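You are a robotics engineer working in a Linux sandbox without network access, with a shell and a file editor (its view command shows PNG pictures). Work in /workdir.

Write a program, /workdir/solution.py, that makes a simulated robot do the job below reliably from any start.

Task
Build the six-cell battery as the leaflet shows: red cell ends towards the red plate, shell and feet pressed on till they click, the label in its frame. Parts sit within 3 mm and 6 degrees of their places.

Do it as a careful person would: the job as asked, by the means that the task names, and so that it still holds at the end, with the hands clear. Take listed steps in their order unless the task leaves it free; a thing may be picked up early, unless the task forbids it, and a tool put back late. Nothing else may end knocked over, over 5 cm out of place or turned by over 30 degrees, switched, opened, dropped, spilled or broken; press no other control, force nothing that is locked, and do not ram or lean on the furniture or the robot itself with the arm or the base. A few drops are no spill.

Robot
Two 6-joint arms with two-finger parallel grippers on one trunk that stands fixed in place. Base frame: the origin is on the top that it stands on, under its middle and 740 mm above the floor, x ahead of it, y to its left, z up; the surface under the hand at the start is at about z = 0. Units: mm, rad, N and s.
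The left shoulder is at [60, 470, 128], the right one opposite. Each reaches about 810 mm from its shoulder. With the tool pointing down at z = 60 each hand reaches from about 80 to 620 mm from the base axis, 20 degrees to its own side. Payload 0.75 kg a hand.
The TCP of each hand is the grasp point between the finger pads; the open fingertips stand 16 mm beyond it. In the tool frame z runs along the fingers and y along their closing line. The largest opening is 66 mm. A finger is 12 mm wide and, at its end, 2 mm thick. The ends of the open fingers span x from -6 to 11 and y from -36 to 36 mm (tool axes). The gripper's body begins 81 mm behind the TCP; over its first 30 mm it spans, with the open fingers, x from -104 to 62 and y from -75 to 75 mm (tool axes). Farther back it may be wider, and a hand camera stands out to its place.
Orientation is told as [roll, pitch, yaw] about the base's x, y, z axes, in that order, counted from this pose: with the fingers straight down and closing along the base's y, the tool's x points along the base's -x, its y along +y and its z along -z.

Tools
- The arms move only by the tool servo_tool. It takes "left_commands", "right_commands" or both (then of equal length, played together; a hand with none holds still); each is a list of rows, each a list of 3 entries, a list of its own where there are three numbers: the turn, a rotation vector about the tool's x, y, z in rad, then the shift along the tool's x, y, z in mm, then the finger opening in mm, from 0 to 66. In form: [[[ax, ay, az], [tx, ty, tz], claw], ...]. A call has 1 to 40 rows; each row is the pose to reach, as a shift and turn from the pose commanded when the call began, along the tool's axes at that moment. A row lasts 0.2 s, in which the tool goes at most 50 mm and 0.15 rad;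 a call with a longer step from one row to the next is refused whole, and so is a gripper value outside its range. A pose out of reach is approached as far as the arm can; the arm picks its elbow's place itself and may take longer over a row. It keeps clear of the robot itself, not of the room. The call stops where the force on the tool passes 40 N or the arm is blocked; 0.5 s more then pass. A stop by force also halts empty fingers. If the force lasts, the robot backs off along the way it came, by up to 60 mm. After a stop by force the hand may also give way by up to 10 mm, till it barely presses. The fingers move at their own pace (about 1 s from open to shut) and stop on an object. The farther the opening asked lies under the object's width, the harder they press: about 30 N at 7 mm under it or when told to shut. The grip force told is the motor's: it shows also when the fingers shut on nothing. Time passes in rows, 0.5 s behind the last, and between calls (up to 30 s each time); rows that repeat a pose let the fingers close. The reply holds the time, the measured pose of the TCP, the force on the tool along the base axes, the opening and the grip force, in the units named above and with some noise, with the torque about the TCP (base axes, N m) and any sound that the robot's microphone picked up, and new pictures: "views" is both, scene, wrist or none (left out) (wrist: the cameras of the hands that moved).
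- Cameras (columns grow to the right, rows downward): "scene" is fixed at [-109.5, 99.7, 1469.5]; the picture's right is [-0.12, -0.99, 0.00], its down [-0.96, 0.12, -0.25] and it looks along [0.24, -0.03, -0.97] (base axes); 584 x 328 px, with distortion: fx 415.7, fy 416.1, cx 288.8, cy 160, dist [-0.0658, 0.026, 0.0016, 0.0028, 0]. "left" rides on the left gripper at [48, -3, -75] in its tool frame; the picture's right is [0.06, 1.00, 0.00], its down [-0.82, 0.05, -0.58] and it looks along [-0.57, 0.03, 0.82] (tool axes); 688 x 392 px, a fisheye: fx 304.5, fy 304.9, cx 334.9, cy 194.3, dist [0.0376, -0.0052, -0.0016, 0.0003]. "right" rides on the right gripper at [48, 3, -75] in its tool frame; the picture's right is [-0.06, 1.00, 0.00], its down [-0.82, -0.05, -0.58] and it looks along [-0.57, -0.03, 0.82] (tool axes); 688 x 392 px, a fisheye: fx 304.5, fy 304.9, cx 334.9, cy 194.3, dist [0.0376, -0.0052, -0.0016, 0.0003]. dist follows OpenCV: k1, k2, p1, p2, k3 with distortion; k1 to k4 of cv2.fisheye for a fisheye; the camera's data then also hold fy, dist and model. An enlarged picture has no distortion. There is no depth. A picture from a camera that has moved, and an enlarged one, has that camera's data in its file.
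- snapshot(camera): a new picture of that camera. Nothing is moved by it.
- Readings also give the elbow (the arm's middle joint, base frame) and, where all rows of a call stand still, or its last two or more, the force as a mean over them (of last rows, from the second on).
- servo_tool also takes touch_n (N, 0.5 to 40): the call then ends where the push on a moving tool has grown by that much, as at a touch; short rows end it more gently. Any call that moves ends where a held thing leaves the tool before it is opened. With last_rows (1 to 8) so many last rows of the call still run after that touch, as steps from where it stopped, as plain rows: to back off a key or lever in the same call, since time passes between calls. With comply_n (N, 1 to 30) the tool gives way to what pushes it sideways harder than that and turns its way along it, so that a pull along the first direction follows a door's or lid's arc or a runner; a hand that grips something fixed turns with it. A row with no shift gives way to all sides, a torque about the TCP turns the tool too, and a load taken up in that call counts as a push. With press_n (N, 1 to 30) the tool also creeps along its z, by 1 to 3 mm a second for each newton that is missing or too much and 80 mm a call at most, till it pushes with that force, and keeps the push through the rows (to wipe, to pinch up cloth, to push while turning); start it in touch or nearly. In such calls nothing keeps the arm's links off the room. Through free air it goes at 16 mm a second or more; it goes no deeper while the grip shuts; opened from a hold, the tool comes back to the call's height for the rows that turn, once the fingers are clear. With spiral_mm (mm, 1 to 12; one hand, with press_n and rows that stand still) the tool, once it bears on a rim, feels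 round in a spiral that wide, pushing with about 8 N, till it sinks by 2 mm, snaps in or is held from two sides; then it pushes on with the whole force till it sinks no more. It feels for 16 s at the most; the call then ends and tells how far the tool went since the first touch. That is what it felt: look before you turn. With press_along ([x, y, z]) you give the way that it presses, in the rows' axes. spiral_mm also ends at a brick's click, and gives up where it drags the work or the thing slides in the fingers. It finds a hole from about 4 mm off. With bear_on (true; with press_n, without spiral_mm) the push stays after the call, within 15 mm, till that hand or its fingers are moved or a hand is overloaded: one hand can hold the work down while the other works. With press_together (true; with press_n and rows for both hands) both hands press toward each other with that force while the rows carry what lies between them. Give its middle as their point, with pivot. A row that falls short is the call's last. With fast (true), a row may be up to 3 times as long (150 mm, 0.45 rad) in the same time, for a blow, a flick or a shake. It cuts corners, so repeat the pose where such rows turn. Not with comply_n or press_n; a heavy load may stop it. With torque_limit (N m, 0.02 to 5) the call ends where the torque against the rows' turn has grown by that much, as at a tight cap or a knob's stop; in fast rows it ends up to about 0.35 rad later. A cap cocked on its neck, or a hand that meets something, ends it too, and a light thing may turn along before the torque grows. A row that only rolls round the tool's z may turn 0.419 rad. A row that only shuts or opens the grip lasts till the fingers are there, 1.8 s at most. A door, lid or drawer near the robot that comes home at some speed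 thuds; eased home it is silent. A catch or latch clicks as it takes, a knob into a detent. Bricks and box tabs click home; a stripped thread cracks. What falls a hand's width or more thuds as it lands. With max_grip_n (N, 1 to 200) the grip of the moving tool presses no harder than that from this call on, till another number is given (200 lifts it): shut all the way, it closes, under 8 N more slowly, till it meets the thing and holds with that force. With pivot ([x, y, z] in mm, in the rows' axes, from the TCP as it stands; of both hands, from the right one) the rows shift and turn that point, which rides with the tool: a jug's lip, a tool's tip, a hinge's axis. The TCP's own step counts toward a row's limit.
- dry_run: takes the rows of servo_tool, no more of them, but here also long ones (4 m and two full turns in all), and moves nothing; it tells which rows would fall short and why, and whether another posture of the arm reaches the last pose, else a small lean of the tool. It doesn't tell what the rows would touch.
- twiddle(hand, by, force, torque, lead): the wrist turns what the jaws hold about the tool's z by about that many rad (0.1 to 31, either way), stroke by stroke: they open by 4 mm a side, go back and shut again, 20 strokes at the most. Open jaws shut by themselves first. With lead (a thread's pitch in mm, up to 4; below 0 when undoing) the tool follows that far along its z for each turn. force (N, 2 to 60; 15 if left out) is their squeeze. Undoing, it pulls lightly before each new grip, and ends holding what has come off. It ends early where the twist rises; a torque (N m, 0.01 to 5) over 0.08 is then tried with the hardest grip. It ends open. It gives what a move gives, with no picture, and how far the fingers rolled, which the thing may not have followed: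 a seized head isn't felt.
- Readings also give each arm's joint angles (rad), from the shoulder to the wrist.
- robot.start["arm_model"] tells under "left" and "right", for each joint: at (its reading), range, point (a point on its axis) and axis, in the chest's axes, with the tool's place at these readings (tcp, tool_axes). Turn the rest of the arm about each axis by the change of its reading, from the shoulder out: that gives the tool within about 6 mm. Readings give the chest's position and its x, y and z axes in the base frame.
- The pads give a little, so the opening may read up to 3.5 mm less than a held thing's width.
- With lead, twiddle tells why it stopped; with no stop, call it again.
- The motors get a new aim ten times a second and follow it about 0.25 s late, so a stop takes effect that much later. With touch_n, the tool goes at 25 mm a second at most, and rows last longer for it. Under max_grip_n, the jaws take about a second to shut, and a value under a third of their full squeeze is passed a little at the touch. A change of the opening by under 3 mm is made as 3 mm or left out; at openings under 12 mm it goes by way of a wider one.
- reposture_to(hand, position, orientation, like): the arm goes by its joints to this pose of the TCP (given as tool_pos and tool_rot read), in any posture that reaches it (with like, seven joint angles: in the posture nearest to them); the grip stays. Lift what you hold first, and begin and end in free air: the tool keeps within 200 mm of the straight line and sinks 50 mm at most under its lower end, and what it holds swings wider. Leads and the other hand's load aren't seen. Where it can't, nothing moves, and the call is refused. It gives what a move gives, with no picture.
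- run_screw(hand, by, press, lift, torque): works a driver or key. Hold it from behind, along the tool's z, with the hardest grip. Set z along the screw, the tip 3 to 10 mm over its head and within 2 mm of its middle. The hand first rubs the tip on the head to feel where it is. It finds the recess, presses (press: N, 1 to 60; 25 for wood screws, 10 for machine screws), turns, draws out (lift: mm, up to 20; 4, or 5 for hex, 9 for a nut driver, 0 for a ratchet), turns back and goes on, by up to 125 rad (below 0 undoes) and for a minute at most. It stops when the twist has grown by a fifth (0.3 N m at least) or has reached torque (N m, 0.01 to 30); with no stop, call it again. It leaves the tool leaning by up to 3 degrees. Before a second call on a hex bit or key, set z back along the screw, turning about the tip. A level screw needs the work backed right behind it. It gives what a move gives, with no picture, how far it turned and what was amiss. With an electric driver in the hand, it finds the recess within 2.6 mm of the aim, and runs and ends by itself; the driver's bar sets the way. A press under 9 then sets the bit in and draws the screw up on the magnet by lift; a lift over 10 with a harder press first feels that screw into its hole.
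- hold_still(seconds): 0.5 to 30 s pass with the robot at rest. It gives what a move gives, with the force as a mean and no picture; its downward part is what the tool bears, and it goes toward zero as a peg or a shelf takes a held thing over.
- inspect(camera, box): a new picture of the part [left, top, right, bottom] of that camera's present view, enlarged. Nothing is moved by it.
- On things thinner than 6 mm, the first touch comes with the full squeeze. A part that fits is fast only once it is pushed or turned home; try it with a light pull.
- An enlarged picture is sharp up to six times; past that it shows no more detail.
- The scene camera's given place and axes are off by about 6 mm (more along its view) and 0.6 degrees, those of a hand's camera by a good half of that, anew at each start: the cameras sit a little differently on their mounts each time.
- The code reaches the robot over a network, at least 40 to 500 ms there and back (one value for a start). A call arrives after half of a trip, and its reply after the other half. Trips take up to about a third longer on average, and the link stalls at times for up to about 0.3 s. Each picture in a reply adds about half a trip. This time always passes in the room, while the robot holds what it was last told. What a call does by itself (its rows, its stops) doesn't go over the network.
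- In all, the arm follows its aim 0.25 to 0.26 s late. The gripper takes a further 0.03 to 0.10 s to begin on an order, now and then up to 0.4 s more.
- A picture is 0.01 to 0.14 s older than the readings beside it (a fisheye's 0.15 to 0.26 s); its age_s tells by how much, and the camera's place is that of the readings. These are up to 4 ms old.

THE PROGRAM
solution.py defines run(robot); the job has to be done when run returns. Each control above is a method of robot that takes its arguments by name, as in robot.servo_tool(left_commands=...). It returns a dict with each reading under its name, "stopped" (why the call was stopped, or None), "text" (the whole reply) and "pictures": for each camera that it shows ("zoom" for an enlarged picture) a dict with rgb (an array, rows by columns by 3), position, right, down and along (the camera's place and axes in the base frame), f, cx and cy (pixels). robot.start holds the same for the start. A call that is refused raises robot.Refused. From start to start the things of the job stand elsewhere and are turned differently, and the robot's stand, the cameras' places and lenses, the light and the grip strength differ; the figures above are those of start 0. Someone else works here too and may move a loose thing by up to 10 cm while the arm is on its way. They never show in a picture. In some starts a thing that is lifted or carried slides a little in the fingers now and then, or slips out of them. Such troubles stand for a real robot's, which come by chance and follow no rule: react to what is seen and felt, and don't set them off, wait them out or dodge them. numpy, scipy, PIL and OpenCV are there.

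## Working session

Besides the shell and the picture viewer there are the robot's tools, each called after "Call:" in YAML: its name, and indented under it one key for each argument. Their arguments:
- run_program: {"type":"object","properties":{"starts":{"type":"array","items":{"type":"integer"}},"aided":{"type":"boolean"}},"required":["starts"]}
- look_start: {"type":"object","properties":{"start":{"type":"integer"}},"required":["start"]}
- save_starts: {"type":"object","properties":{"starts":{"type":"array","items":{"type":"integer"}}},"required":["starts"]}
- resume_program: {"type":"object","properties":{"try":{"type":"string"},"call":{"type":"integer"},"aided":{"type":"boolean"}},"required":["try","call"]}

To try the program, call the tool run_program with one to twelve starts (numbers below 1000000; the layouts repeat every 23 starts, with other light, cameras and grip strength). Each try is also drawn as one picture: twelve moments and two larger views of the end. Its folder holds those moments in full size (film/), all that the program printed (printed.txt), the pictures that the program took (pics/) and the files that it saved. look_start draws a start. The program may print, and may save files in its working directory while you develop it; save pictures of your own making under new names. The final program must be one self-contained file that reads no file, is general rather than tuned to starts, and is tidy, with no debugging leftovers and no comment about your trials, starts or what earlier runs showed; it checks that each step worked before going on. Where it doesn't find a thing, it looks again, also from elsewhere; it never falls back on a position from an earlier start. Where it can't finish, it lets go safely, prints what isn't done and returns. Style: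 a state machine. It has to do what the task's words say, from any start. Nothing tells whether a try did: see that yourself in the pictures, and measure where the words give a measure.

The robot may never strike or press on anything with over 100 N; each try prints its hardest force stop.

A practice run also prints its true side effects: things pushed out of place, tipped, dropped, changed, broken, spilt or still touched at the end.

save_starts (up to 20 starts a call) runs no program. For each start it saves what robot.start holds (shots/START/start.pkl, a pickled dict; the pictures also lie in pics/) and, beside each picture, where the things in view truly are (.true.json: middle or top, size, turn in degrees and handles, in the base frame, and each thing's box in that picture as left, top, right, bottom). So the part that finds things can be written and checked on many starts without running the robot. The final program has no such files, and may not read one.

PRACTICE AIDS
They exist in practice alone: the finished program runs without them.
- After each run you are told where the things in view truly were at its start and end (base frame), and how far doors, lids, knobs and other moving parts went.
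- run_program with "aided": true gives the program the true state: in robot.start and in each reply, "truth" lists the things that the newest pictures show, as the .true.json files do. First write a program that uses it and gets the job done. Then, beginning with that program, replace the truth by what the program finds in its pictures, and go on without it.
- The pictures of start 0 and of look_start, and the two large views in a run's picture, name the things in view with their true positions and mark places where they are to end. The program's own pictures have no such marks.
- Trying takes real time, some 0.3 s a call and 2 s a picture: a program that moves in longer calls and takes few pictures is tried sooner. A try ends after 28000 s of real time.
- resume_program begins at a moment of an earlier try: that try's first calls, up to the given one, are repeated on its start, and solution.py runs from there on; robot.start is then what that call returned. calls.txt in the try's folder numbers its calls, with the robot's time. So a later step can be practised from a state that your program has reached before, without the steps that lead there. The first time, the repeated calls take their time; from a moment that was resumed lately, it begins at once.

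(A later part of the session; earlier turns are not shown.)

```bash
cd /workdir && cat dev/src/20_arm.py
```

```text
# --------------------------------------------------------------------------- arms

JOINTS = [0, 1, 3, 4, 5, 6]
LINK_MASS = np.array([0.0, 0.8, 0.6, 0.3, 0.3, 0.8])
WRIST_TO_TCP = 200.0
REACH = 592.0
STIFFNESS = np.array([60.0, 280.0, 240.0, 40.0, 105.0, 40.0])  # N m per rad
CAMERAS = {'left': nudge((48.0, -2.9, -74.6, -0.4897, -0.4616, 1.4597)),
           'right': nudge((48.0, 2.9, -74.6, -0.4687, -0.4981, 1.5746))}


class Trouble(Exception):
    """A step did not work out."""


class Chain:
    """The kinematics of one arm, from the robot's own model."""

    def __init__(self, start, side):
        model = start['arm_model'][side]
        chest = pose(start['chest position'], orthonormal(np.array(start['chest axes']).T))
        self.home = np.array(model['at'])[JOINTS]
        self.limits = np.array(model['range'])[JOINTS]
        self.points = apply(chest, np.array(model['point'])[JOINTS])
        self.axes = unit(np.array(model['axis'])[JOINTS] @ chest[:3, :3].T)
        self.tool = chest @ pose(model['tcp'], orthonormal(np.array(model['tool_axes']).T))
        self.shoulder = self.points[1]

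    def links(self, joints):
        """The tool's pose, and a point on each joint's axis with that axis."""
        turn, shift = np.eye(3), np.zeros(3)
        points, axes = np.empty((6, 3)), np.empty((6, 3))
        for j in range(6):
            points[j], axes[j] = turn @ self.points[j] + shift, turn @ self.axes[j]
            turn = turn @ rotation(self.axes[j] * (joints[j] - self.home[j]))
            shift = points[j] - turn @ self.points[j]
        return pose(shift, turn) @ self.tool, points, axes

    def forward(self, joints):
        return self.links(joints)[0]

    def jacobian(self, joints):
        tool, points, axes = self.links(joints)
        return tool, np.vstack([np.cross(axes, tool[:3, 3] - points).T, axes.T])

    def solve(self, target, seed):
        """The joint angles near seed that reach target, or None."""
        joints = np.array(seed, float)
        scale = np.array([1, 1, 1, WRIST_TO_TCP, WRIST_TO_TCP, WRIST_TO_TCP])
        for _ in range(40):
            tool, slope = self.jacobian(joints)
            error = scale * np.r_[target[:3, 3] - tool[:3, 3], rotation_vector(target[:3, :3] @ tool[:3, :3].T)]
            if np.abs(error).max() < 0.01:
                return joints
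            slope = slope * scale[:, None]
            step = np.linalg.solve(slope.T @ slope + np.eye(6), slope.T @ error)
            joints += step * min(1.0, 0.5 / np.abs(step).max())
        return None

    def wrist(self, target):
        return target[:3, 3] - WRIST_TO_TCP * target[:3, 2] - self.shoulder

    def allows(self, joints, spare):
        margin = 0.1 + 0.15 * spare
        return (joints > self.limits[:, 0] + margin).all() and (joints < self.limits[:, 1] - margin).all()

    def posture(self, target, spare=1.0):
        """The usual posture (elbow up, forearm not flipped) for a pose, with some reach to spare; or None."""
        wrist = self.wrist(target)
        if np.linalg.norm(wrist) > REACH - 12 * spare or np.hypot(wrist[0], wrist[1]) < 110 + 15 * spare:
            return None
        seed = self.home.copy()
        seed[0] = np.arctan2(wrist[1], wrist[0]) * self.axes[0, 2]
        tool, _, axes = self.links(seed)
        seed[5] += rotation_vector(target[:3, :3] @ tool[:3, :3].T) @ axes[5]
        joints = self.solve(target, seed)
        if joints is None:
            return None
        joints[5] = wrap(joints[5])
        return joints if self.allows(joints, spare) and abs(joints[3]) < 2.2 else None

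    def drawn_in(self, target):
        """That pose, shifted level towards the shoulder as far as it takes to reach it."""
        wrist = self.wrist(target)
        excess = np.hypot(*wrist[:2]) - np.sqrt((REACH - 6) ** 2 - wrist[2] ** 2)
        return shifted(target, -max(excess, 0) * unit(wrist * (1, 1, 0)))

    def gravity(self, joints):
        """The torque (N m) of the arm's own weight on each joint."""
        tool, points, axes = self.links(joints)
        centres = np.vstack([(points[:5] + points[1:]) / 2, apply(tool, (-10, 0, -100))])
        moments = np.cumsum((LINK_MASS[:, None] * centres)[::-1], 0)[::-1]
        masses = np.cumsum(LINK_MASS[::-1])[::-1]
        return np.sum(np.cross(moments - masses[:, None] * points, -0.00981 * UP) * axes, 1)


class Arm:
    """One arm. Its poses are true ones: the readings corrected by the calibration."""

    def __init__(self, robot, side):
        self.robot, self.side = robot, side
        self.sign = 1 if side == 'left' else -1
        self.chain = Chain(robot.start, side)
        self.errors = np.zeros((3, 6))  # the joints' offsets, their gains, and the camera's mount
        self.bias = np.zeros((2, 6))
        self.claw, self.held, self.in_hand = 66.0, None, None
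        self.gaps, self.gap, self.cast = [], np.zeros(6), np.zeros(2)
        self.read(robot.start)
        self.lens = self.view(robot.start['pictures'][side])
        self.command, self.synced = self.joints.copy(), False

    # ---- readings and pictures

    def read(self, reply):
        self.reply = reply
        roll, pitch, yaw = reply[self.side + '_tool_rot']
        rough = np.array(reply[self.side + '_joint angles'])[JOINTS]
        self.told = tool_pose(reply[self.side + '_tool_pos'], yaw, pitch, roll)
        fine = self.chain.solve(pose(self.told[:3, 3] + self.gap[:3], rotation(self.gap[3:]) @ self.told[:3, :3]), rough)
        self.joints = rough if fine is None or np.abs(fine - rough).max() > 0.03 else fine
        self.width = reply[self.side + '_gripper_width']
        self.force = np.array(reply[self.side + '_contact_force'], float)
        return reply

    def true(self, joints, errors=None):
        errors = self.errors if errors is None else errors
        return joints + errors[0] + errors[1] * (joints - self.chain.home)

    def raw(self, joints):
        return self.chain.home + (joints - self.chain.home - self.errors[0]) / (1 + self.errors[1])

    @property
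    def pose(self):
        return self.chain.forward(self.true(self.joints))

    @property
    def mount(self):
        return CAMERAS[self.side] @ nudge(self.errors[2])

    def view(self, picture):
        """Places a picture; the first after a move also tells how the pictures' poses differ from the readings."""
        view = View(picture)
        tool = view.read @ inverse(CAMERAS[self.side])
        if self.told is not None:
            self.gaps.append(np.r_[(tool - self.told)[:3, 3], rotation_vector(tool[:3, :3] @ self.told[:3, :3].T)])
            self.gap, self.told = np.median(self.gaps, 0), None
        joints = self.chain.solve(tool, self.joints)
        self.joints = self.joints if joints is None else joints
        view.arm, view.joints, view.width, view.cast = self, self.joints.copy(), self.width, self.cast
        view.tool = self.pose
        view.pose = view.tool @ self.mount
        return view

    def look(self):
        return self.view(self.robot.snapshot(camera=self.side)['pictures'][self.side])

    def zoom(self, box):
        return self.view(self.robot.inspect(camera=self.side, box=[int(v) for v in box])['pictures']['zoom'])

    def zoom_on(self, points, margin=10.0):
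        """An enlarged picture of these points and a margin round them."""
        self.lens.pose = self.pose @ self.mount
        size = np.array(self.lens.rgb.shape[1::-1]) - 1
        pixels = np.clip(self.lens.project(points), 0, size)
        half = np.ptp(pixels, axis=0).max() / 2 + margin / self.lens.pixel_size(points.mean(0))
        half = np.clip(half, size[0] / 12, size[1] / 2)
        middle = np.clip((pixels.min(0) + pixels.max(0)) / 2, half, size - half)
        return self.zoom([*(middle - half), *(middle + half)])

    # ---- motion

    def sync(self):
        """Gives the arm an absolute aim, so that the commanded pose is known again."""
        self.command = self.joints + self.lag(self.joints, np.zeros(6))
        aim = self.chain.forward(self.command)
        angles = Rotation.from_matrix(aim[:3, :3] @ DOWN).as_euler('xyz')
        self.read(self.robot.reposture_to(hand=self.side, position=aim[:3, 3].tolist(), orientation=angles.tolist(),
                                          like=self.reply[self.side + '_joint angles']))
        self.synced = True

    def lag(self, joints, direction):
        """How far the command has to lead each joint, at rest (0) or moving (-1 or 1)."""
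        load = self.chain.gravity(joints)
        rest = np.array([0, -2.9, -1.4, -5, -5, 0]) * load
        band = np.array([3, 6 + 1.5 * abs(load[1]), 6, 2, 3, 2.5])
        learnt = np.where(direction > 0, self.bias[1], self.bias[0]) * np.abs(direction) + \
            self.bias.mean(0) * (1 - np.abs(direction))
        return (rest + band * direction) / 1000 + learnt

    def play(self, commands, **options):
        """Sends a list of commanded joint angles as rows of servo_tool."""
        if not self.synced:
            self.sync()
        commands = self.paced(commands)
        for first in range(0, len(commands), 40):
            origin = inverse(self.chain.forward(self.command))
            steps = [origin @ self.chain.forward(joints) for joints in commands[first:first + 40]]
            rows = [[rotation_vector(step[:3, :3]).tolist(), step[:3, 3].tolist(), float(self.claw)] for step in steps]
            reply = self.read(self.robot.servo_tool(**{self.side + '_commands': rows}, **options))
            self.command = commands[first + len(rows) - 1]
            if reply['stopped']:
                self.synced = False
                raise Trouble(reply['stopped'])
        return reply

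    def paced(self, commands):
        """Splits steps that are too long for one row."""
        result, last = [], self.command
        for joints in commands:
            step = inverse(self.chain.forward(last)) @ self.chain.forward(joints)
            size = max(np.linalg.norm(step[:3, 3]) / 45, np.linalg.norm(rotation_vector(step[:3, :3])) / 0.13)
            count = max(1, int(np.ceil(size)))
            result += [last + (joints - last) * (k + 1) / count for k in range(count)]
            last = joints
        return result

    def follow(self, path, free=True):
        """Runs along true joint angles, with the command leading by what friction holds back."""
        path = [self.raw(joints) for joints in path]
        before, commands = self.joints, []
        for joints in path:
            moving = np.abs(joints - before) > 0.0012
            direction = np.where(moving, np.sign(joints - before), 0)
            before = np.where(moving, joints, before)
            commands.append(joints + self.lag(joints, direction))
        self.play(commands + [commands[-1], path[-1] + self.lag(path[-1], 0.3 * direction)])
        if np.linalg.norm((self.chain.forward(path[-1]) - self.chain.forward(self.joints))[:3, 3]) > 12:
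            self.synced = False
            raise Trouble('the %s arm fell short' % self.side)
        if free:
            miss = np.clip(path[-1] - self.joints, -0.008, 0.008)
            for j in np.flatnonzero(direction):
                self.bias[int(direction[j] > 0), j] += 0.3 * miss[j]
            self.bias = np.clip(self.bias, -0.015, 0.015)

    def line(self, target, step=30.0, start=None):
        """True joint angles along the straight way to target; the wrist turns the way its range allows."""
        first = self.true(self.joints) if start is None else start
        last = self.chain.posture(target, 0.0)
        if last is None:
            raise Trouble('a pose is out of reach of the %s arm' % self.side)
        origin = self.chain.forward(first)
        length = np.linalg.norm(target[:3, 3] - origin[:3, 3])
        turn = np.abs((last - first)[3:]).sum() + abs(last[0] - first[0])
        count = max(1, int(np.ceil(max(length / step, turn / 0.16))))
        path = []
        for k in range(1, count + 1):
            share = k / count
            joints = first + (last - first) * share
            place = origin[:3, 3] + (target[:3, 3] - origin[:3, 3]) * share
            straight = self.chain.solve(pose(place, self.chain.forward(joints)[:3, :3]), joints)
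            usable = straight is not None and np.abs(straight - joints).max() < 0.6 and self.chain.allows(straight, 0.0)
            path.append(straight if usable else joints)
        return path

    def move(self, target, step=30.0, free=True):
        self.follow(self.line(target, step), free)

    def settle(self, target, across=0.4, height=1.2, turn=0.008, tries=8):
        """Corrects until the tool is that near to target; the demands ease a little with each try."""
        for attempt in range(tries):
            error = (self.pose - target)[:3, 3]
            twist = np.abs(rotation_vector(self.pose[:3, :3] @ target[:3, :3].T)).max()
            if max(np.abs(error[:2]).max() / across, abs(error[2]) / height, twist / turn) < 1 + 0.07 * attempt:
                break
            self.move(target, 4.0)

    def above(self, target):
        return (self.pose - target)[2, 3]

    def descend(self, target, step=3.0):
        """Goes down to target in short steps; tells how far above it the tool was held up."""
        stalls = 0
        while self.above(target) > 0.7 and stalls < 2:
            before = self.above(target)
            self.move(shifted(target, UP * max(before - step, 0)), 1.6, free=False)
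            stalls = stalls + 1 if before - self.above(target) < 0.25 * min(step, before) else 0
        return self.above(target)

    def push(self, target, force):
        """Leads the command so that the tool, at target's place and its present height, pushes straight down."""
        joints = self.line(shifted(target, UP * self.above(target)))[-1]
        torque = self.chain.jacobian(joints)[1][2] * -force / 1000
        command = self.raw(joints) + self.lag(joints, np.sign(torque) * (np.abs(torque) > 0.3)) + torque / STIFFNESS
        return self.play([command] * 2)

    def grip(self, opening):
        self.claw = float(np.clip(opening, 0, 66))
        if not self.synced:
            self.sync()
        self.play([self.command] * 2)
```

```bash
cd /workdir && cat dev/src/25_fit.py dev/src/30_jig.py
```

```text
# --------------------------------------------------------------------------- fitting shapes to pictures
# A shape is a function of the eye's place in the thing's own frame. It gives the edges seen from there,
# as points with their directions, and spots: (colour, points, weight) that should have that colour, or
# with a negative weight should not.

def segment(a, b, spacing=3.0):
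    a, b = np.array(a, float), np.array(b, float)
    count = int(np.clip(np.linalg.norm(b - a) / spacing, 4, 14))
    shares = (np.arange(count)[:, None] + 0.8) / (count + 0.6)
    return np.hstack([a + (b - a) * shares, np.tile(unit(b - a), (count, 1))])


def polygon(corners):
    return np.vstack([segment(corners[k - 1], corners[k]) for k in range(len(corners))])


def rectangle(x, y, z):
    return polygon([(x, y, z), (-x, y, z), (-x, -y, z), (x, -y, z)])


def panel(left, right, y, low, high):
    """An upright rectangle."""
    return polygon([(left, y, low), (right, y, low), (right, y, high), (left, y, high)])


def box_edges(eye, half):
    """The edges of a box that border on a face turned to the eye."""
    edges = []
    for along in range(3):
        u, v = (along + 1) % 3, (along + 2) % 3
        for su in (1, -1):
            for sv in (1, -1):
                if su * eye[u] > half[u] or sv * eye[v] > half[v]:
                    ends = np.zeros((2, 3))
                    ends[:, u], ends[:, v], ends[:, along] = su * half[u], sv * half[v], (-half[along], half[along])
                    edges.append(segment(*ends))
    return np.vstack(edges)


def ring(eye, x, radius, facing=0):
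    """The part in sight of a circle round the x axis; all of it, if it is an end (facing 1 or -1) turned to the eye."""
    angles = np.arange(20) * np.pi / 10 + np.arctan2(eye[2], eye[1])
    out = np.c_[0 * angles, np.cos(angles), np.sin(angles)]
    edges = np.hstack([out * radius + (x, 0, 0), np.cross((1, 0, 0), out)])
    return edges if facing * (eye[0] - x) > 0 else edges[out @ eye > radius + 0.15 * np.hypot(*eye[1:])]


def flanks(eye, first, last, radius):
    """The two outlines of a cylinder round the x axis."""
    bearing, spread = np.arctan2(eye[2], eye[1]), np.arccos(min(1.0, radius / np.hypot(*eye[1:])))
    sides = [radius * np.array([np.cos(bearing + way * spread), np.sin(bearing + way * spread)]) for way in (1, -1)]
    return np.vstack([segment((first, *side), (last, *side)) for side in sides])


def outline(shape, view, frame):
    """The edges and spots of a shape at that pose which this picture shows, and their share of all."""
    edges, spots = shape(apply(inverse(frame), view.pose[:3, 3]))
    shown = view.sees(apply(frame, edges[:, :3]))
    spots = [(name, points[view.sees(apply(frame, points))], weight / len(points)) for name, points, weight in spots]
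    return edges[shown], [spot for spot in spots if len(spot[1])], shown.mean()


def carried(frames, points):
    return np.einsum('nij,kj->nki', frames[:, :3, :3], points) + frames[:, None, :3, 3]


def match(view, edges, spots, frames, blur):
    """How well the picture bears out the edges, and the colours, at each of many poses."""
    level = int(np.clip(np.round(np.log2(max(blur / view.pixel_size(frames[0, :3, 3]), 1e-3))), 0, 5))
    lines = np.zeros(len(frames))
    if len(edges):
        pixels = view.project(carried(frames, edges[:, :3]))
        way = unit(view.project(carried(frames, edges[:, :3] + edges[:, 3:])) - pixels)
        seen = view.sample('edges', pixels, level)
        agree = seen[..., 0] * (way[..., 1] ** 2 - way[..., 0] ** 2) - seen[..., 1] * 2 * way[..., 0] * way[..., 1]
        lines = np.tanh(2.5 * agree).clip(min=-0.1).mean(1)
    colours = sum(weight * view.sample(name, view.project(carried(frames, points)), max(level - 1, 0)).sum(1)
                  for name, points, weight in spots)
    return lines, colours + np.zeros(len(frames))


def nearest_edges(view, edges, frame, reach):
    """For each model edge point the nearest clear edge across it: its pixel, the way across, and a weight."""
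    pixels = view.project(apply(frame, edges[:, :3]))
    way = unit(view.project(apply(frame, edges[:, :3] + edges[:, 3:])) - pixels)
    across = way[:, ::-1] * (1, -1)
    steps = np.arange(-np.ceil(reach) - 2, np.ceil(reach) + 3)
    line = pixels[:, None] + across[:, None] * steps[:, None]
    profile = sum(lookup(view.smooth(), line + shift * way[:, None]) for shift in (-1.5, 0, 1.5)) / 3
    slope = np.linalg.norm(profile[:, 2:] - profile[:, :-2], axis=2) / (3.5 * (profile.mean((1, 2))[:, None] + 30))
    left, middle, right = slope[:, :-2], slope[:, 1:-1], slope[:, 2:]
    strength = middle ** 2 / (middle ** 2 + FAINT ** 2) * ((middle >= left) & (middle > right))
    best = np.arange(len(edges)), (strength * middle ** 0.3 * np.exp(-(steps[2:-2] / reach) ** 2)).argmax(1)
    offset = steps[2:-2][best[1]] + ((left - right) / (2 * np.minimum(left - 2 * middle + right, -1e-9)))[best].clip(-1, 1)
    return pixels + across * offset[:, None], across, strength[best]


class Fit:
    """A search for a shape's pose round a guess. Spread (shifts, then turns) is along the given axes."""

    def __init__(self, shape, views, guess, spread, axes=None):
        self.shape, self.guess, self.spread = shape, guess, np.array(spread, float)
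        self.axes = rotation((0, 0, yaw_of(guess))) if axes is None else axes
        self.views = [view for view in views if outline(shape, view, guess)[2] > 0.3]
        self.pose, self.lines, self.colours, self.score = guess, 0.0, 0.0, -1.0

    def poses(self, x):
        steps = np.atleast_2d(x) * self.spread
        frames = np.tile(self.guess, (len(steps), 1, 1))
        frames[:, :3, :3] = Rotation.from_rotvec(steps[:, 3:] @ self.axes.T).as_matrix() @ self.guess[:3, :3]
        frames[:, :3, 3] += steps[:, :3] @ self.axes.T
        return frames

    def rate(self, x, blur):
        frames = self.poses(x)
        marks = np.mean([match(view, *outline(self.shape, view, frames[0])[:2], frames, blur) for view in self.views], 0)
        return marks[0] + 0.5 * marks[1] - 0.006 * np.sum(np.atleast_2d(x) ** 2, 1), marks

    def polish(self, x, reaches=(1.5, 1.0, 0.6, 0.4, 0.4)):
        """Draws the shape's edges on to the pictures' ones, which are sought within these distances."""
        for reach in reaches:
            frames = self.poses(np.vstack([x, x + 1e-3 * np.eye(6)]))
            rows = [np.c_[np.eye(6), x]]
            for view in self.views:
                edges = outline(self.shape, view, frames[0])[0]
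                if len(edges):
                    size = view.pixel_size(frames[0, :3, 3])
                    width = max(reach / size, 1.5)
                    found, across, strength = nearest_edges(view, edges, frames[0], width)
                    miss = np.sum((view.project(carried(frames, edges[:, :3])) - found) * across, 2)
                    weight = strength / np.sqrt(1 + (2.5 * miss[0] / width) ** 2) / np.hypot(0.8, 0.25 / size)
                    rows.append(np.c_[(miss[1:] - miss[0]).T / 1e-3, miss[0]] * weight[:, None])
            rows = np.vstack(rows)
            x = x - np.linalg.lstsq(rows[:, :6], rows[:, 6], rcond=None)[0]
        return x

    def run(self, count=1500, finalists=4):
        if not self.views:
            return self
        random = np.random.default_rng(0)
        size = np.abs(self.shape(np.array([0.0, 30.0, 200.0]))[0][:, :3]).max()
        width = max(self.spread[:3].max(), 0.6 * size * self.spread[3:].max())
        x, scale = np.vstack([np.zeros(6), 1.2 * random.normal(size=(count, 6))]), 1.0
        while True:
            x = x[np.argsort(-self.rate(x, 0.35 * scale * width)[0])[:24]]
            if scale * width < 1.5:
                break
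            scale *= 0.4
            x = np.vstack([x, np.repeat(x, count // 48, 0) + scale * random.normal(size=(count // 48 * 24, 6))])
        starts = []
        for candidate in x:
            if len(starts) < finalists and all(np.abs(candidate - other).max() * width > 1.0 for other in starts):
                starts.append(candidate)
        for start in starts + [np.zeros(6)]:
            found = self.polish(start)
            score, marks = self.rate(found, 0.3)
            if score[0] > self.score:
                self.pose, self.score, (self.lines, self.colours) = self.poses(found)[0], score[0], marks[:, 0]
        return self
# --------------------------------------------------------------------------- the jig, and calibration on it
# Jig frame: x along the shell towards the red plate, y towards the board's slot, z up from the bench.

FLOOR = 10.0
BAYS = (-70.0, 0.0, 70.0)
LANES = (-15.0, 7.0)
MARKS = np.array([(bay + end, lane, FLOOR) for end in (22, -22) for bay in BAYS for lane in LANES])
IS_PLUS = np.arange(12) < 6


def mark_blobs(view):
    """Middles of the small red and white spots on a dull ground: rows of (is red, column, row)."""
    image = cv2.GaussianBlur(view.rgb.astype(np.float32), (0, 0), 0.7)
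    red = image[..., 0] - (image[..., 1] + image[..., 2]) / 2
    light = image.mean(2)
    ground = cv2.medianBlur(light.astype(np.uint8), 21)
    red = red - cv2.medianBlur(np.clip(red + 128, 0, 255).astype(np.uint8), 21) + 128
    found = []
    for is_red, signal, level in ((1, red, 0.3 * ground + 8), (0, light - ground, 0.4 * ground + 12)):
        count, labels, boxes, _ = cv2.connectedComponentsWithStats((signal > level).astype(np.uint8))
        for i in range(1, count):
            x, y, w, h, area = boxes[i]
            if not 6 < area < 600 or min(x, y, light.shape[1] - x - w, light.shape[0] - y - h) < 4:
                continue
            window = np.s_[y - 4:y + h + 4, x - 4:x + w + 4]
            spot = cv2.dilate((labels[window] == i).astype(np.uint8), np.ones((3, 3)))
            ring = cv2.dilate(spot, np.ones((5, 5))) > spot
            if light[window][ring].std() > 0.2 * light[window][ring].mean() + 3:
                continue
            weight = np.clip(signal[window] - np.median(signal[window][ring]), 0, None) * spot
            moments = cv2.moments(weight.astype(np.float32))
            if moments['m00'] > 0:
                found.append((is_red, x - 4 + moments['m10'] / moments['m00'], y - 4 + moments['m01'] / moments['m00']))
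    return np.array(found).reshape(-1, 3)


def match_marks(view, blobs, jig, within):
    """Pairs of (mark numbers, pixels) for the spots that lie where that jig pose puts the marks."""
    if not len(blobs):
        return np.zeros(0, int), np.zeros((0, 2))
    spots = apply(inverse(jig), view.on_plane(blobs[:, 1:], FLOOR))
    distance = np.linalg.norm(spots[:, None] - MARKS, axis=2) + 1000 * (blobs[:, :1] != IS_PLUS)
    numbers = np.flatnonzero(distance.min(0) < within)
    return numbers, blobs[distance.argmin(0)[numbers], 1:]


def search_jig(view, blobs):
    """The jig pose that explains most spots, tried from every two red spots a bay or two apart."""
    spots = view.on_plane(blobs[:, 1:], FLOOR)
    reds = spots[blobs[:, 0] == 1]
    best, most = None, 6.0
    for a in reds:
        for b in reds:
            length = np.linalg.norm(b - a)
            if not 0.85 < length / (70 * max(1, round(length / 70))) < 1.15 or length > 165:
                continue
            yaw = np.arctan2(b[1] - a[1], b[0] - a[0])
            model = apply(flat_pose(0, 0, 0, yaw), MARKS * length / (70 * max(1, round(length / 70))))
            for mark in model[IS_PLUS]:
                apart = np.linalg.norm((spots[:, None] - (model - mark + a))[..., :2], axis=2)
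                apart += 1000 * (blobs[:, :1] != IS_PLUS)
                score = np.exp(-(apart.min(0) / 6) ** 2).sum()
                if score > most:
                    numbers = np.flatnonzero(apart.min(0) < 8)
                    best, most = (flat_pose(*(a - mark)[:2], 0, yaw), numbers, blobs[apart.argmin(0)[numbers], 1:]), score
    return best


def finger_shape(width):
    """The outline of both fingers' ends at that opening."""
    edges = []
    for side in (1, -1):
        front, outer, back = ((x, side * (width / 2 + y), TIP[2]) for x, y in ((8, -0.1), (8, 1.5), (-2, -0.1)))
        edges += [segment(outer, np.add(outer, (5.8, side * 13.8, -30)), 2), segment(front, back, 1.5),
                  segment(back, np.add(back, (-10.8, side * 3.05, -30)), 2), segment(front, outer)]
    return lambda eye: (np.vstack(edges), [])


class Calibration:
    """Finds the joints' errors, the cameras' mounts and the jig's pose from sightings of the marks and the fingers."""

    TIPS = TIP + grid((0,), (-20, 20), (0,))
    SPREAD = np.array([(0.02, 0.01, 0.015, 0.05, 0.04, 0.04), (0.006,) * 6, (2, 2, 2, 0.004, 0.004, 0.004)])

    def __init__(self, arms):
        self.arms, self.jig, self.first = arms, None, None
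        self.sightings, self.tips, self.tints = ({arm: [] for arm in arms} for _ in range(3))
        self.values, self.misses = np.zeros(3 + 18 * len(arms)), {}

    def add(self, view):
        """Takes in the marks that a picture shows, and the tint of the grey floor between them."""
        arm, blobs = view.arm, mark_blobs(view)
        if len(self.sightings[arm]) >= 3:
            numbers, pixels = match_marks(view, blobs, self.jig, 5.0)
        else:
            found = search_jig(view, blobs)
            if found is None or (self.jig is not None and np.linalg.norm((found[0] - self.jig)[:3, 3]) > 60):
                return False
            _, numbers, pixels = found
            self.first = found[0] if self.first is None else self.first
        if len(numbers) < 4:
            return False
        view.maps = {}
        self.sightings[arm].append((view, numbers, pixels))
        self.solve(3)
        floor = apply(self.jig, MARKS[numbers] - np.outer(np.where(IS_PLUS[numbers], 12, -12), (1, 0, 0)))
        logs = np.log(lookup(view.smooth(), view.project(floor, self.camera(view, arm.errors))) + 8)
        self.tints[arm] += list(logs[:, [0, 2]] - logs[:, [1]])
        arm.cast = np.median(self.tints[arm], 0)
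        return True

    def add_fingers(self, view):
        seen = view.in_hand()
        seen.tool = None
        fit = Fit(finger_shape(view.width), [seen], np.eye(4), (1.5, 1.5, 1.5, 0.001, 0.001, 0.02), np.eye(3)).run()
        if fit.lines > 0.5:
            self.tips[view.arm].append(apply(inverse(seen.pose) @ fit.pose, self.TIPS))
        return fit.lines > 0.5

    @staticmethod
    def camera(view, errors):
        return view.arm.chain.forward(view.arm.true(view.joints, errors)) @ CAMERAS[view.arm.side] @ nudge(errors[2])

    def unpack(self, x):
        return self.first @ flat_pose(x[0], x[1], 0, x[2] / 100), x[3:].reshape(-1, 3, 6) * self.SPREAD

    def residuals(self, x):
        jig, errors = self.unpack(x)
        marks, misses, priors = apply(jig, MARKS), [], [x[:3] / 50, x[3:]]
        for arm, error in zip(self.arms, errors):
            key = (arm, jig.tobytes(), error.tobytes())
            if key not in self.misses:
                self.misses[key] = [view.project(marks[numbers], self.camera(view, error)) - pixels
                                    for view, numbers, pixels in self.sightings[arm]]
            misses += self.misses[key]
            priors += [np.ravel(apply(CAMERAS[arm.side] @ nudge(error[2]), tips) - self.TIPS) / 0.15 for tips in self.tips[arm]]
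        return np.concatenate(misses).ravel() / 0.4, np.concatenate(priors)

    def solve(self, steps=6):
        self.misses = {}
        self.values = least_squares(self.residuals, self.values, steps)
        self.jig, errors = self.unpack(self.values)
        for arm, error in zip(self.arms, errors):
            arm.errors = error
```

```bash
cd /workdir && cat dev/src/35_parts.py dev/src/40_bench.py
```

```text
# --------------------------------------------------------------------------- the parts
# Each part's frame lies in its middle, with x along it and z up as it sits in the battery.

def block_shape(half, details):
    """A box; details(y) gives the edges and spots of the face at y, and details(None) those of the top."""
    half = np.array(half, float)
    faces = {key: details(key) for key in (half[1], -half[1], None)}

    def shape(eye):
        sight = unit(eye * (0, 1, 1) + 1e-6)
        shown = [faces[np.sign(eye[1]) * half[1]]] if abs(sight[1]) > 0.2 else []
        shown += [faces[None]] if sight[2] > 0.2 or not shown else []
        spots = [(name, points, weight / len(shown)) for _, marks in shown for name, points, weight in marks]
        colour = spots[0][0]
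        if colour != 'pale':
            aside = np.array([0, sight[2], -sight[1]]) * (np.abs(sight[:0:-1]) @ half[1:] + 3)
            beside = [way * aside + (share * half[0], 0, 0) for way in (1, -1) for share in (-0.9, 0, 0.9)]
            spots.append((colour, np.vstack([grid((-half[0] - 6, half[0] + 6), (0,), (0,)), beside]), -0.7))
        return np.vstack([box_edges(eye, half)] + [edges for edges, _ in shown]), spots
    return shape


def plate_shape(colour):
    along = (-18, -14, -10, -6, 6, 10, 14, 18)

    def details(y):
        if y is None:
            return np.vstack([segment((x, -2, 9), (x, 2, 9)) for x in (-3, 3)]), [(colour, grid(along, (0,), (9,)), 1.0)]
        edges = [panel(-16.3, 16.3, y, -5, 5)] + [segment((x, y, 5), (x, y, 9)) for x in (-3, 3)]
        return np.vstack(edges), [(colour, np.vstack([grid(along, (y,), (7,)), grid((-18.4, 18.4), (y,), (-4, 2))]), 1.0)]
    return block_shape((20.5, 2, 9), details)


def connector_details(y):
    bounds, between = grid((-13.5, 0, 13.5), (-0.6, 0.6), (0,)).sum(1), (-17, -11.2, -6.7, -2.2, 2.2, 6.7, 11.2, 17)
    if y is None:
        return np.vstack([segment((x, -3, 9), (x, 3, 9)) for x in bounds]), [('yellow', grid(between, (0,), (9,)), 1.0)]
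    return np.vstack([segment((x, y, -1), (x, y, 9)) for x in bounds]), [('yellow', grid(between, (y,), (-5, 5)), 1.0)]


def board_details(y):
    if y is None:
        edges = [segment((x, side * 0.8, z), (x, side * 3, z)) for side in (1, -1)
                 for x, z in ((-57.5, 7), (-47.5, 7), (-40.5, 8), (-34.5, 8), (34.5, 8), (40.5, 8), (47.5, 7), (57.5, 7))]
        return np.vstack(edges), [('green', grid(np.linspace(-58, 58, 12), (0,), (9,)), 1.0)]
    edges = [panel(*(way * np.array(span)), np.sign(y) * 3, low, high) for way in (1, -1)
             for span, low, high in (((47.5, 57.5), -7, 7), ((34.5, 40.5), 2, 8))]
    bare = np.vstack([grid((-31, -23, -12, 0, 12, 23, 31), (y,), (7.5,)), grid((-44, -31, -12, 12, 31, 44), (y,), (0,))])
    return np.vstack(edges), [('green', bare, 1.0)]


def cell_shape(eye):
    edges = [flanks(eye, -31, 26, 9), ring(eye, 25, 9), ring(eye, -32.3, 8.8, -1), ring(eye, 32, 8.8, 1)]
    sight = unit(eye * (0, 1, 1) + 1e-6)
    aside = np.cross((1, 0, 0), sight)

    def band(xs, across):
        return np.array([(x, 0, 0) + a * aside + np.sqrt(max(81 - a * a, 0)) * sight for x in xs for a in across])
    outside = np.vstack([band((-24, -8, 8), (-13, 13)), [(-42, 0, 0)]])
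    return np.vstack(edges), [('teal', band(np.linspace(-28, 20, 7), (-6.5, 0, 6.5)), 0.6),
                              ('red', band((28.5,), (-5, 0, 5)), 0.4), ('teal', outside, -0.5)]


def foot_shape(eye):
    swap = [2, 0, 1]
    back = [1, 2, 0, 4, 5, 3]
    top = ring(eye[swap], 3.2, 8, 1) if eye[2] > 0 else ring(eye[swap], 3.2, 8)
    edges = np.vstack([top, ring(eye[swap], -4, 8, -1), flanks(eye[swap], -4, 3, 8)])[:, back]
    sight = unit(eye)
    aside = unit(np.cross(sight, (0.1, 0.2, 1)))
    circle = np.array([np.cos(a) * aside + np.sin(a) * np.cross(sight, aside) for a in np.arange(10) * np.pi / 5])
    return edges, [('dark', np.vstack([3.5 * circle, 6 * aside, -6 * aside]), 1.0), ('dark', 13 * circle, -1.0)]


def shell_shape(eye):
    lines = [rectangle(48.2, 21.1, 7.5), rectangle(49.35, 22.25, 7.5)]
    inside = grid(np.linspace(-105, 105, 9), (-25.5, -10, 10, 25.5), (7.5,))
    outside = np.vstack([grid(np.linspace(-100, 100, 6), (-42, 42), (0,)), grid((-125, 125), (-15, 15), (0,))])
    return np.vstack([box_edges(eye, (111.9, 28.9, 7.4))] + lines), [('grey', inside, 1.0), ('grey', outside, -0.4)]


def label_shape(eye):
    margin = np.vstack([grid((-42, 42), (-14, 0, 14), (0,)), grid(np.linspace(-30, 30, 5), (-17,), (0,))])
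    dispenser = np.vstack([grid((0, 20, 40), (-45, -27, 27, 45), (0,)), grid((55, 75), (-30, 0, 30), (0,))])
    return rectangle(45, 19, 0), [('white', margin, 1.0), ('white', dispenser, -0.7), ('blue', dispenser, -0.7)]


def leaflet_shape(eye):
    return polygon(apply(LEAFLET_SHEET, [(0, -210, -148), (0, 210, -148), (0, 210, 148), (0, -210, 148)])), []


class Kind:
    """A sort of part.

    half: its half sizes; colour and gaps: the colour that gives it away, and the gaps in that colour;
    rests: the ways it may lie, in quarter turns; spins: how many turns about z leave it the same;
    tips: the height, from its middle, at which the fingertips take it; shifts: where along it they may;
    entry and release: how far over its seat it is lined up and let go; force: the most that it is pressed with.
    """

    def __init__(self, name, half, shape, colour, gaps=4, rests=((0, 0, 0), (1, 0, 0), (-1, 0, 0)), spins=2,
                 tips=2.5, shifts=(0,), entry=14.0, release=1.5, force=24.0):
        self.name, self.half, self.shape, self.colour, self.gaps = name, np.array(half, float), shape, colour, gaps
        self.rests = [rotation(np.pi / 2 * np.array(rest)) for rest in rests]
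        self.spins = [flat_pose(0, 0, 0, 2 * np.pi * k / spins) for k in range(spins)]
        self.tips, self.shifts, self.entry, self.release, self.force = tips, shifts, entry, release, force

    def height(self, axes):
        """How high its middle is when it lies like that on the bench."""
        return self.half[2] if self is CELL else np.abs(axes[2]) @ self.half

    def corners(self, frame):
        return apply(frame, grid((-1, 1), (-1, 1), (-1, 1)) * self.half)


LEAFLET_SHEET = pose(axes=rotation((0, 0.46, 0))) @ pose((0, 0, 148))
EITHER_WAY = ((0, 0, 0), (0, 0, 2))
BLACK_PLATE = Kind('black plate', (20.5, 2, 9), plate_shape('dark'), 'dark', 9, shifts=(0, 8, -8))
WHITE_PLATE = Kind('white plate', (20.5, 2, 9), plate_shape('pale'), 'odd', 7, shifts=(0, 8, -8))
RED_PLATE = Kind('red plate', (20.5, 2, 9), plate_shape('red'), 'red', 11, shifts=(0, 8, -8))
BOARD = Kind('board', (60, 3, 9), block_shape((60, 0.8, 9), board_details), 'green', 15, shifts=(0, 14, -14))
CONNECTOR = Kind('connector', (20, 3, 9), block_shape((20, 3, 9), connector_details), 'yellow', shifts=(0, 8, -8))
CELL = Kind('cell', (32.5, 9, 9), cell_shape, 'teal', 4, EITHER_WAY, 1, -3.0, (0, 7, -7, 14, -14), 21.0, 6.5)
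SHELL = Kind('upper shell', (112, 29, 7.5), shell_shape, 'grey', 1, EITHER_WAY[:1], 2, -1.0, (0, 12, -12), 15.0, 1.0, 30.0)
FOOT = Kind('foot', (8, 8, 4), foot_shape, 'dark', 4, EITHER_WAY[:1], 8, -2.5, (0,), 7.5, 0.0, 30.0)
LABEL = Kind('label', (45, 19, 0.1), label_shape, 'white', 1, EITHER_WAY)
PLATES = (BLACK_PLATE, WHITE_PLATE, RED_PLATE)


def patches(view, kind, height):
    """Poses on a level plane where patches of a kind's colour suggest it; a patch that is too short may be either end."""
    mask = (view.colour(kind.colour) > 0.45).astype(np.uint8)
    scale = view.focal[0] / (view.height + 30 - height)
    if kind in (SHELL, LABEL):
        mask = cv2.morphologyEx(mask, cv2.MORPH_CLOSE, disc(5 * scale))
        mask = cv2.morphologyEx(mask, cv2.MORPH_OPEN, disc(kind.half[1] * scale))
    count, labels = cv2.connectedComponents(cv2.dilate(mask, disc(kind.gaps * scale)))
    stride = 1 + len(rows) // 40000
    rows, columns = rows[::stride], columns[::stride]
    points = view.on_plane(np.c_[columns, rows], height)
    shown = view.sees(points) & on_bench(points)
    points, numbers = points[shown, :2].astype(np.float32), labels[rows, columns][shown]
    for number in np.flatnonzero(np.bincount(numbers, minlength=count) >= 8):
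        middle, sides, angle = cv2.minAreaRect(points[numbers == number])
        lacking = 2 * kind.half[0] - max(sides)
        if -32 < lacking < kind.half[0] and min(sides) < 2 * kind.half[1:].max() + 32:
            patch = flat_pose(*middle, height, np.radians(angle) + (sides[1] > sides[0]) * np.pi / 2)
            for shift in (lacking / 2, -lacking / 2) if abs(lacking) > 22 else (0,):
                yield patch @ pose((shift, 0, 0))


def disc(size):
    size = 2 * int(size / 2) + 1
    return cv2.getStructuringElement(cv2.MORPH_ELLIPSE, (size, size))


def on_bench(points):
    return (points[..., 0] > -110) & (points[..., 0] < 720) & (np.abs(points[..., 1]) < 670)


def find(view, kind, wanted=lambda place: True, support=3.0):
    """Fits for the things of that kind which one picture shows."""
    found = []
    for patch in patches(view, kind, support + kind.half[2]):
        if wanted(patch[:3, 3]):
            size = max(kind.half[0], 15)
            spread = (3.5, 2.5 + size / 50, 2.5, 0.03, 2.5 / size, 3.5 / size)
            guesses = [pose((*patch[:2, 3], support + kind.height(rest)), patch[:3, :3] @ rest) for rest in kind.rests]
            found.append(max((Fit(kind.shape, [view], guess, spread, patch[:3, :3]).run(480, 2) for guess in guesses),
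                             key=lambda fit: fit.score))
    return found
# --------------------------------------------------------------------------- what stands on the bench

DISPENSER_TOP = 75.0
SHELL_TOP = 31.0
CARRY = 72.0


class Part:
    def __init__(self, kind, frame, score):
        self.kind, self.pose, self.score = kind, frame, score
        self.seat, self.misses = None, 0

    @property
    def place(self):
        return self.pose[:3, 3]

    def box(self):
        return Box(self.pose, self.kind.half, 1.0)


class Seat:
    """A part's place in the battery, in the jig's frame."""

    def __init__(self, step, kind, x, y, z, yaw=0.0):
        self.step, self.kind, self.pose = step, kind, flat_pose(x, y, z, yaw)
        self.part, self.tries = None, 0


def leaflet_seats():
    """The seats in the leaflet's order."""
    plates = zip((BLACK_PLATE, WHITE_PLATE, WHITE_PLATE, RED_PLATE), (-105, -35, 35, 105))
    return ([Seat(2, kind, x, -4.0, 19, np.pi / 2) for kind, x in plates]
            + [Seat(3, BOARD, -30, 22.25, 19), Seat(3, CONNECTOR, 70, 22.25, 19)]
            + [Seat(4, CELL, bay, lane, 19) for bay in BAYS for lane in LANES]
            + [Seat(5, SHELL, 0, 0.45, SHELL_TOP - 7.5)]
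            + [Seat(6, FOOT, x, 0.45, SHELL_TOP + 4) for x in (-90, 90)]
            + [Seat(7, LABEL, 0, 0.45, SHELL_TOP)])


class Box:
    """Something to keep away from by a margin."""

    def __init__(self, frame, half, margin):
        self.place, self.inverse, self.half, self.margin = frame[:3, 3], inverse(frame), np.array(half, float), margin

    def clearance(self, points):
        outside = np.abs(apply(self.inverse, points)) - self.half
        return np.linalg.norm(np.maximum(outside, 0), axis=-1) + np.minimum(outside.max(-1), 0) - self.margin


FINGER_SKIN = np.array([(x, y, TIP[2] - up) for up in (0, 3, 6, 10, 15, 22, 30, 45, 60, 75)
                        for x in np.linspace(-2 - 0.36 * up, 8 + 0.19 * up, 4) for y in (0.1 * up, 1.5 + 0.46 * up)])
HAND_SKIN = np.vstack([grid((-40, -6, 28), np.linspace(-78, 78, 9), (-75, -105)), grid((38, 62), (-22, 0, 22), (-72, -100)),
                       grid((-120, -90, -60), (-25, 0, 25), (-94, -145)), grid((-35, 35), (-35, 35), (-160, -200, -235))])


def hand_points(tool, width):
    """Points on the skin of the hand; those of the fingers come first."""
    finger = FINGER_SKIN + (0, width / 2, 0)
    return apply(tool, np.vstack([finger, finger * (1, -1, 1), HAND_SKIN]))


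class Bench:
    """The parts, the seats and all that the hands must keep clear of."""

    CELLS = grid(np.arange(-100, 760, 5), np.arange(-700, 700, 5), (0,)).reshape(172, 280, 3)

    def __init__(self, arms, calibration):
        self.calibration, self.parts, self.seats = calibration, [], leaflet_seats()
        self.bare = np.zeros(self.CELLS.shape[:2], np.float32)
        self.fixtures = {'trunk': Box(pose(), (38, 38, 600), 10)}
        for arm in arms:
            self.fixtures[arm.side + ' plate'] = Box(pose(arm.chain.points[0] * (1, 1, 0)), (92, 92, 20), 5)
            self.fixtures[arm.side + ' base'] = Box(pose(arm.chain.points[0] * (1, 1, 0)), (50, 50, 165), 10)

    @property
    def jig(self):
        return self.calibration.jig

    def goal(self, seat):
        return self.jig @ seat.pose

    def loose(self, kind):
        return [part for part in self.parts if part.kind is kind and part.seat is None]

    def open_seats(self, kind):
        return [seat for seat in self.seats if seat.kind is kind and seat.part is None]

    def in_jig(self, place):
        return (np.abs(apply(inverse(self.jig), place)[:2]) < (128, 45)).all()

    def may_lie(self, place):
        """Whether a part could lie loose there."""
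        return not self.in_jig(place) and all(box.clearance(place) + box.margin > 3 for box in self.fixtures.values())

    def boxes(self, ignore=(), jig=True):
        boxes = list(self.fixtures.values()) + [part.box() for part in self.parts if part not in ignore and (jig or not part.seat)]
        if jig and self.jig is not None:
            boxes += [Box(self.jig, (112, 29, 22), 1), Box(self.jig, (126, 43, 14), 1)]
        return boxes

    def clearance(self, tool, width, boxes, load=None):
        """The least room that the hand, and the points of its load, have at that pose."""
        points = hand_points(tool, width)
        room = min(points[:, 2].min() + 2, points[2 * len(FINGER_SKIN):, 2].min() - 12)
        points = points if load is None else np.vstack([points, apply(tool, load)])
        near = [box for box in boxes if box.clearance(tool[:3, 3]) < 260]
        return min([room] + [box.clearance(points).min() for box in near])

    def note_bare(self, view):
        """Marks where the picture shows the bare bench."""
        blue = view.sample('blue', view.project(self.CELLS), 0) * view.sees(self.CELLS)
        self.bare = np.maximum(self.bare, blue * (np.linalg.norm(self.CELLS - view.pose[:3, 3], axis=2) < 1.8 * view.height))

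    def is_bare(self, points):
        return lookup(self.bare, ((points - self.CELLS[0, 0]) / 5)[..., 1::-1]) > 0.5

    def find_leaflet(self, views):
        """The leaflet hides a long strip of the bench, with bare bench before it and at its ends."""
        hidden = grid((10, 50, 90), np.linspace(-200, 200, 21), (0,))
        bare = np.vstack([grid((-12,), np.linspace(-200, 200, 21), (0,)), grid((10, 30, 50, 70, 90), (-225, 225), (0,))])
        frames = np.array([flat_pose(x, y, 0, yaw) for x, y, yaw in grid(range(350, 650, 10), range(-460, 470, 10), (-0.2, 0, 0.2))])
        share = [self.is_bare(carried(frames, points)).mean(1) for points in (bare, hidden)]
        guess = frames[np.argmax(share[0] - 2 * share[1])]
        fit = Fit(leaflet_shape, views, guess, (6, 10, 2, 0.003, 0.03, 0.04)).run(600)
        if fit.lines > 0.3:
            self.fixtures['leaflet'] = Box(fit.pose @ LEAFLET_SHEET @ pose((5, 0, 0)), (5, 210, 149), 8)
            self.fixtures['stand'] = Box(fit.pose @ pose((100, 0, 0)), (95, 210, 16), 3)
        return fit

    def note_dispenser(self, label):
        level = flat_pose(*label[:2, 3], 0, yaw_of(label))
        self.fixtures['dispenser'] = Box(level @ pose((36, 0, 0)), (54, 58, DISPENSER_TOP), 4)
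        self.fixtures['peel bar'] = Box(level @ pose((-18, 0, DISPENSER_TOP - 3)), (5, 50, 3), 1.5)

    def note(self, kind, fit):
        """Takes in a sighting: a new part, or a better pose for a known one."""
        for part in list(self.parts):
            if part.seat is None and (part.kind is LABEL) == (kind is LABEL):
                inside = (part.box().clearance(fit.pose[:3, 3]) < 4 or Box(fit.pose, kind.half, 1).clearance(part.place) < 4)
                if inside and fit.score <= part.score:
                    return
                if inside:
                    self.parts.remove(part)
        self.parts.append(Part(kind, fit.pose, fit.score))
```

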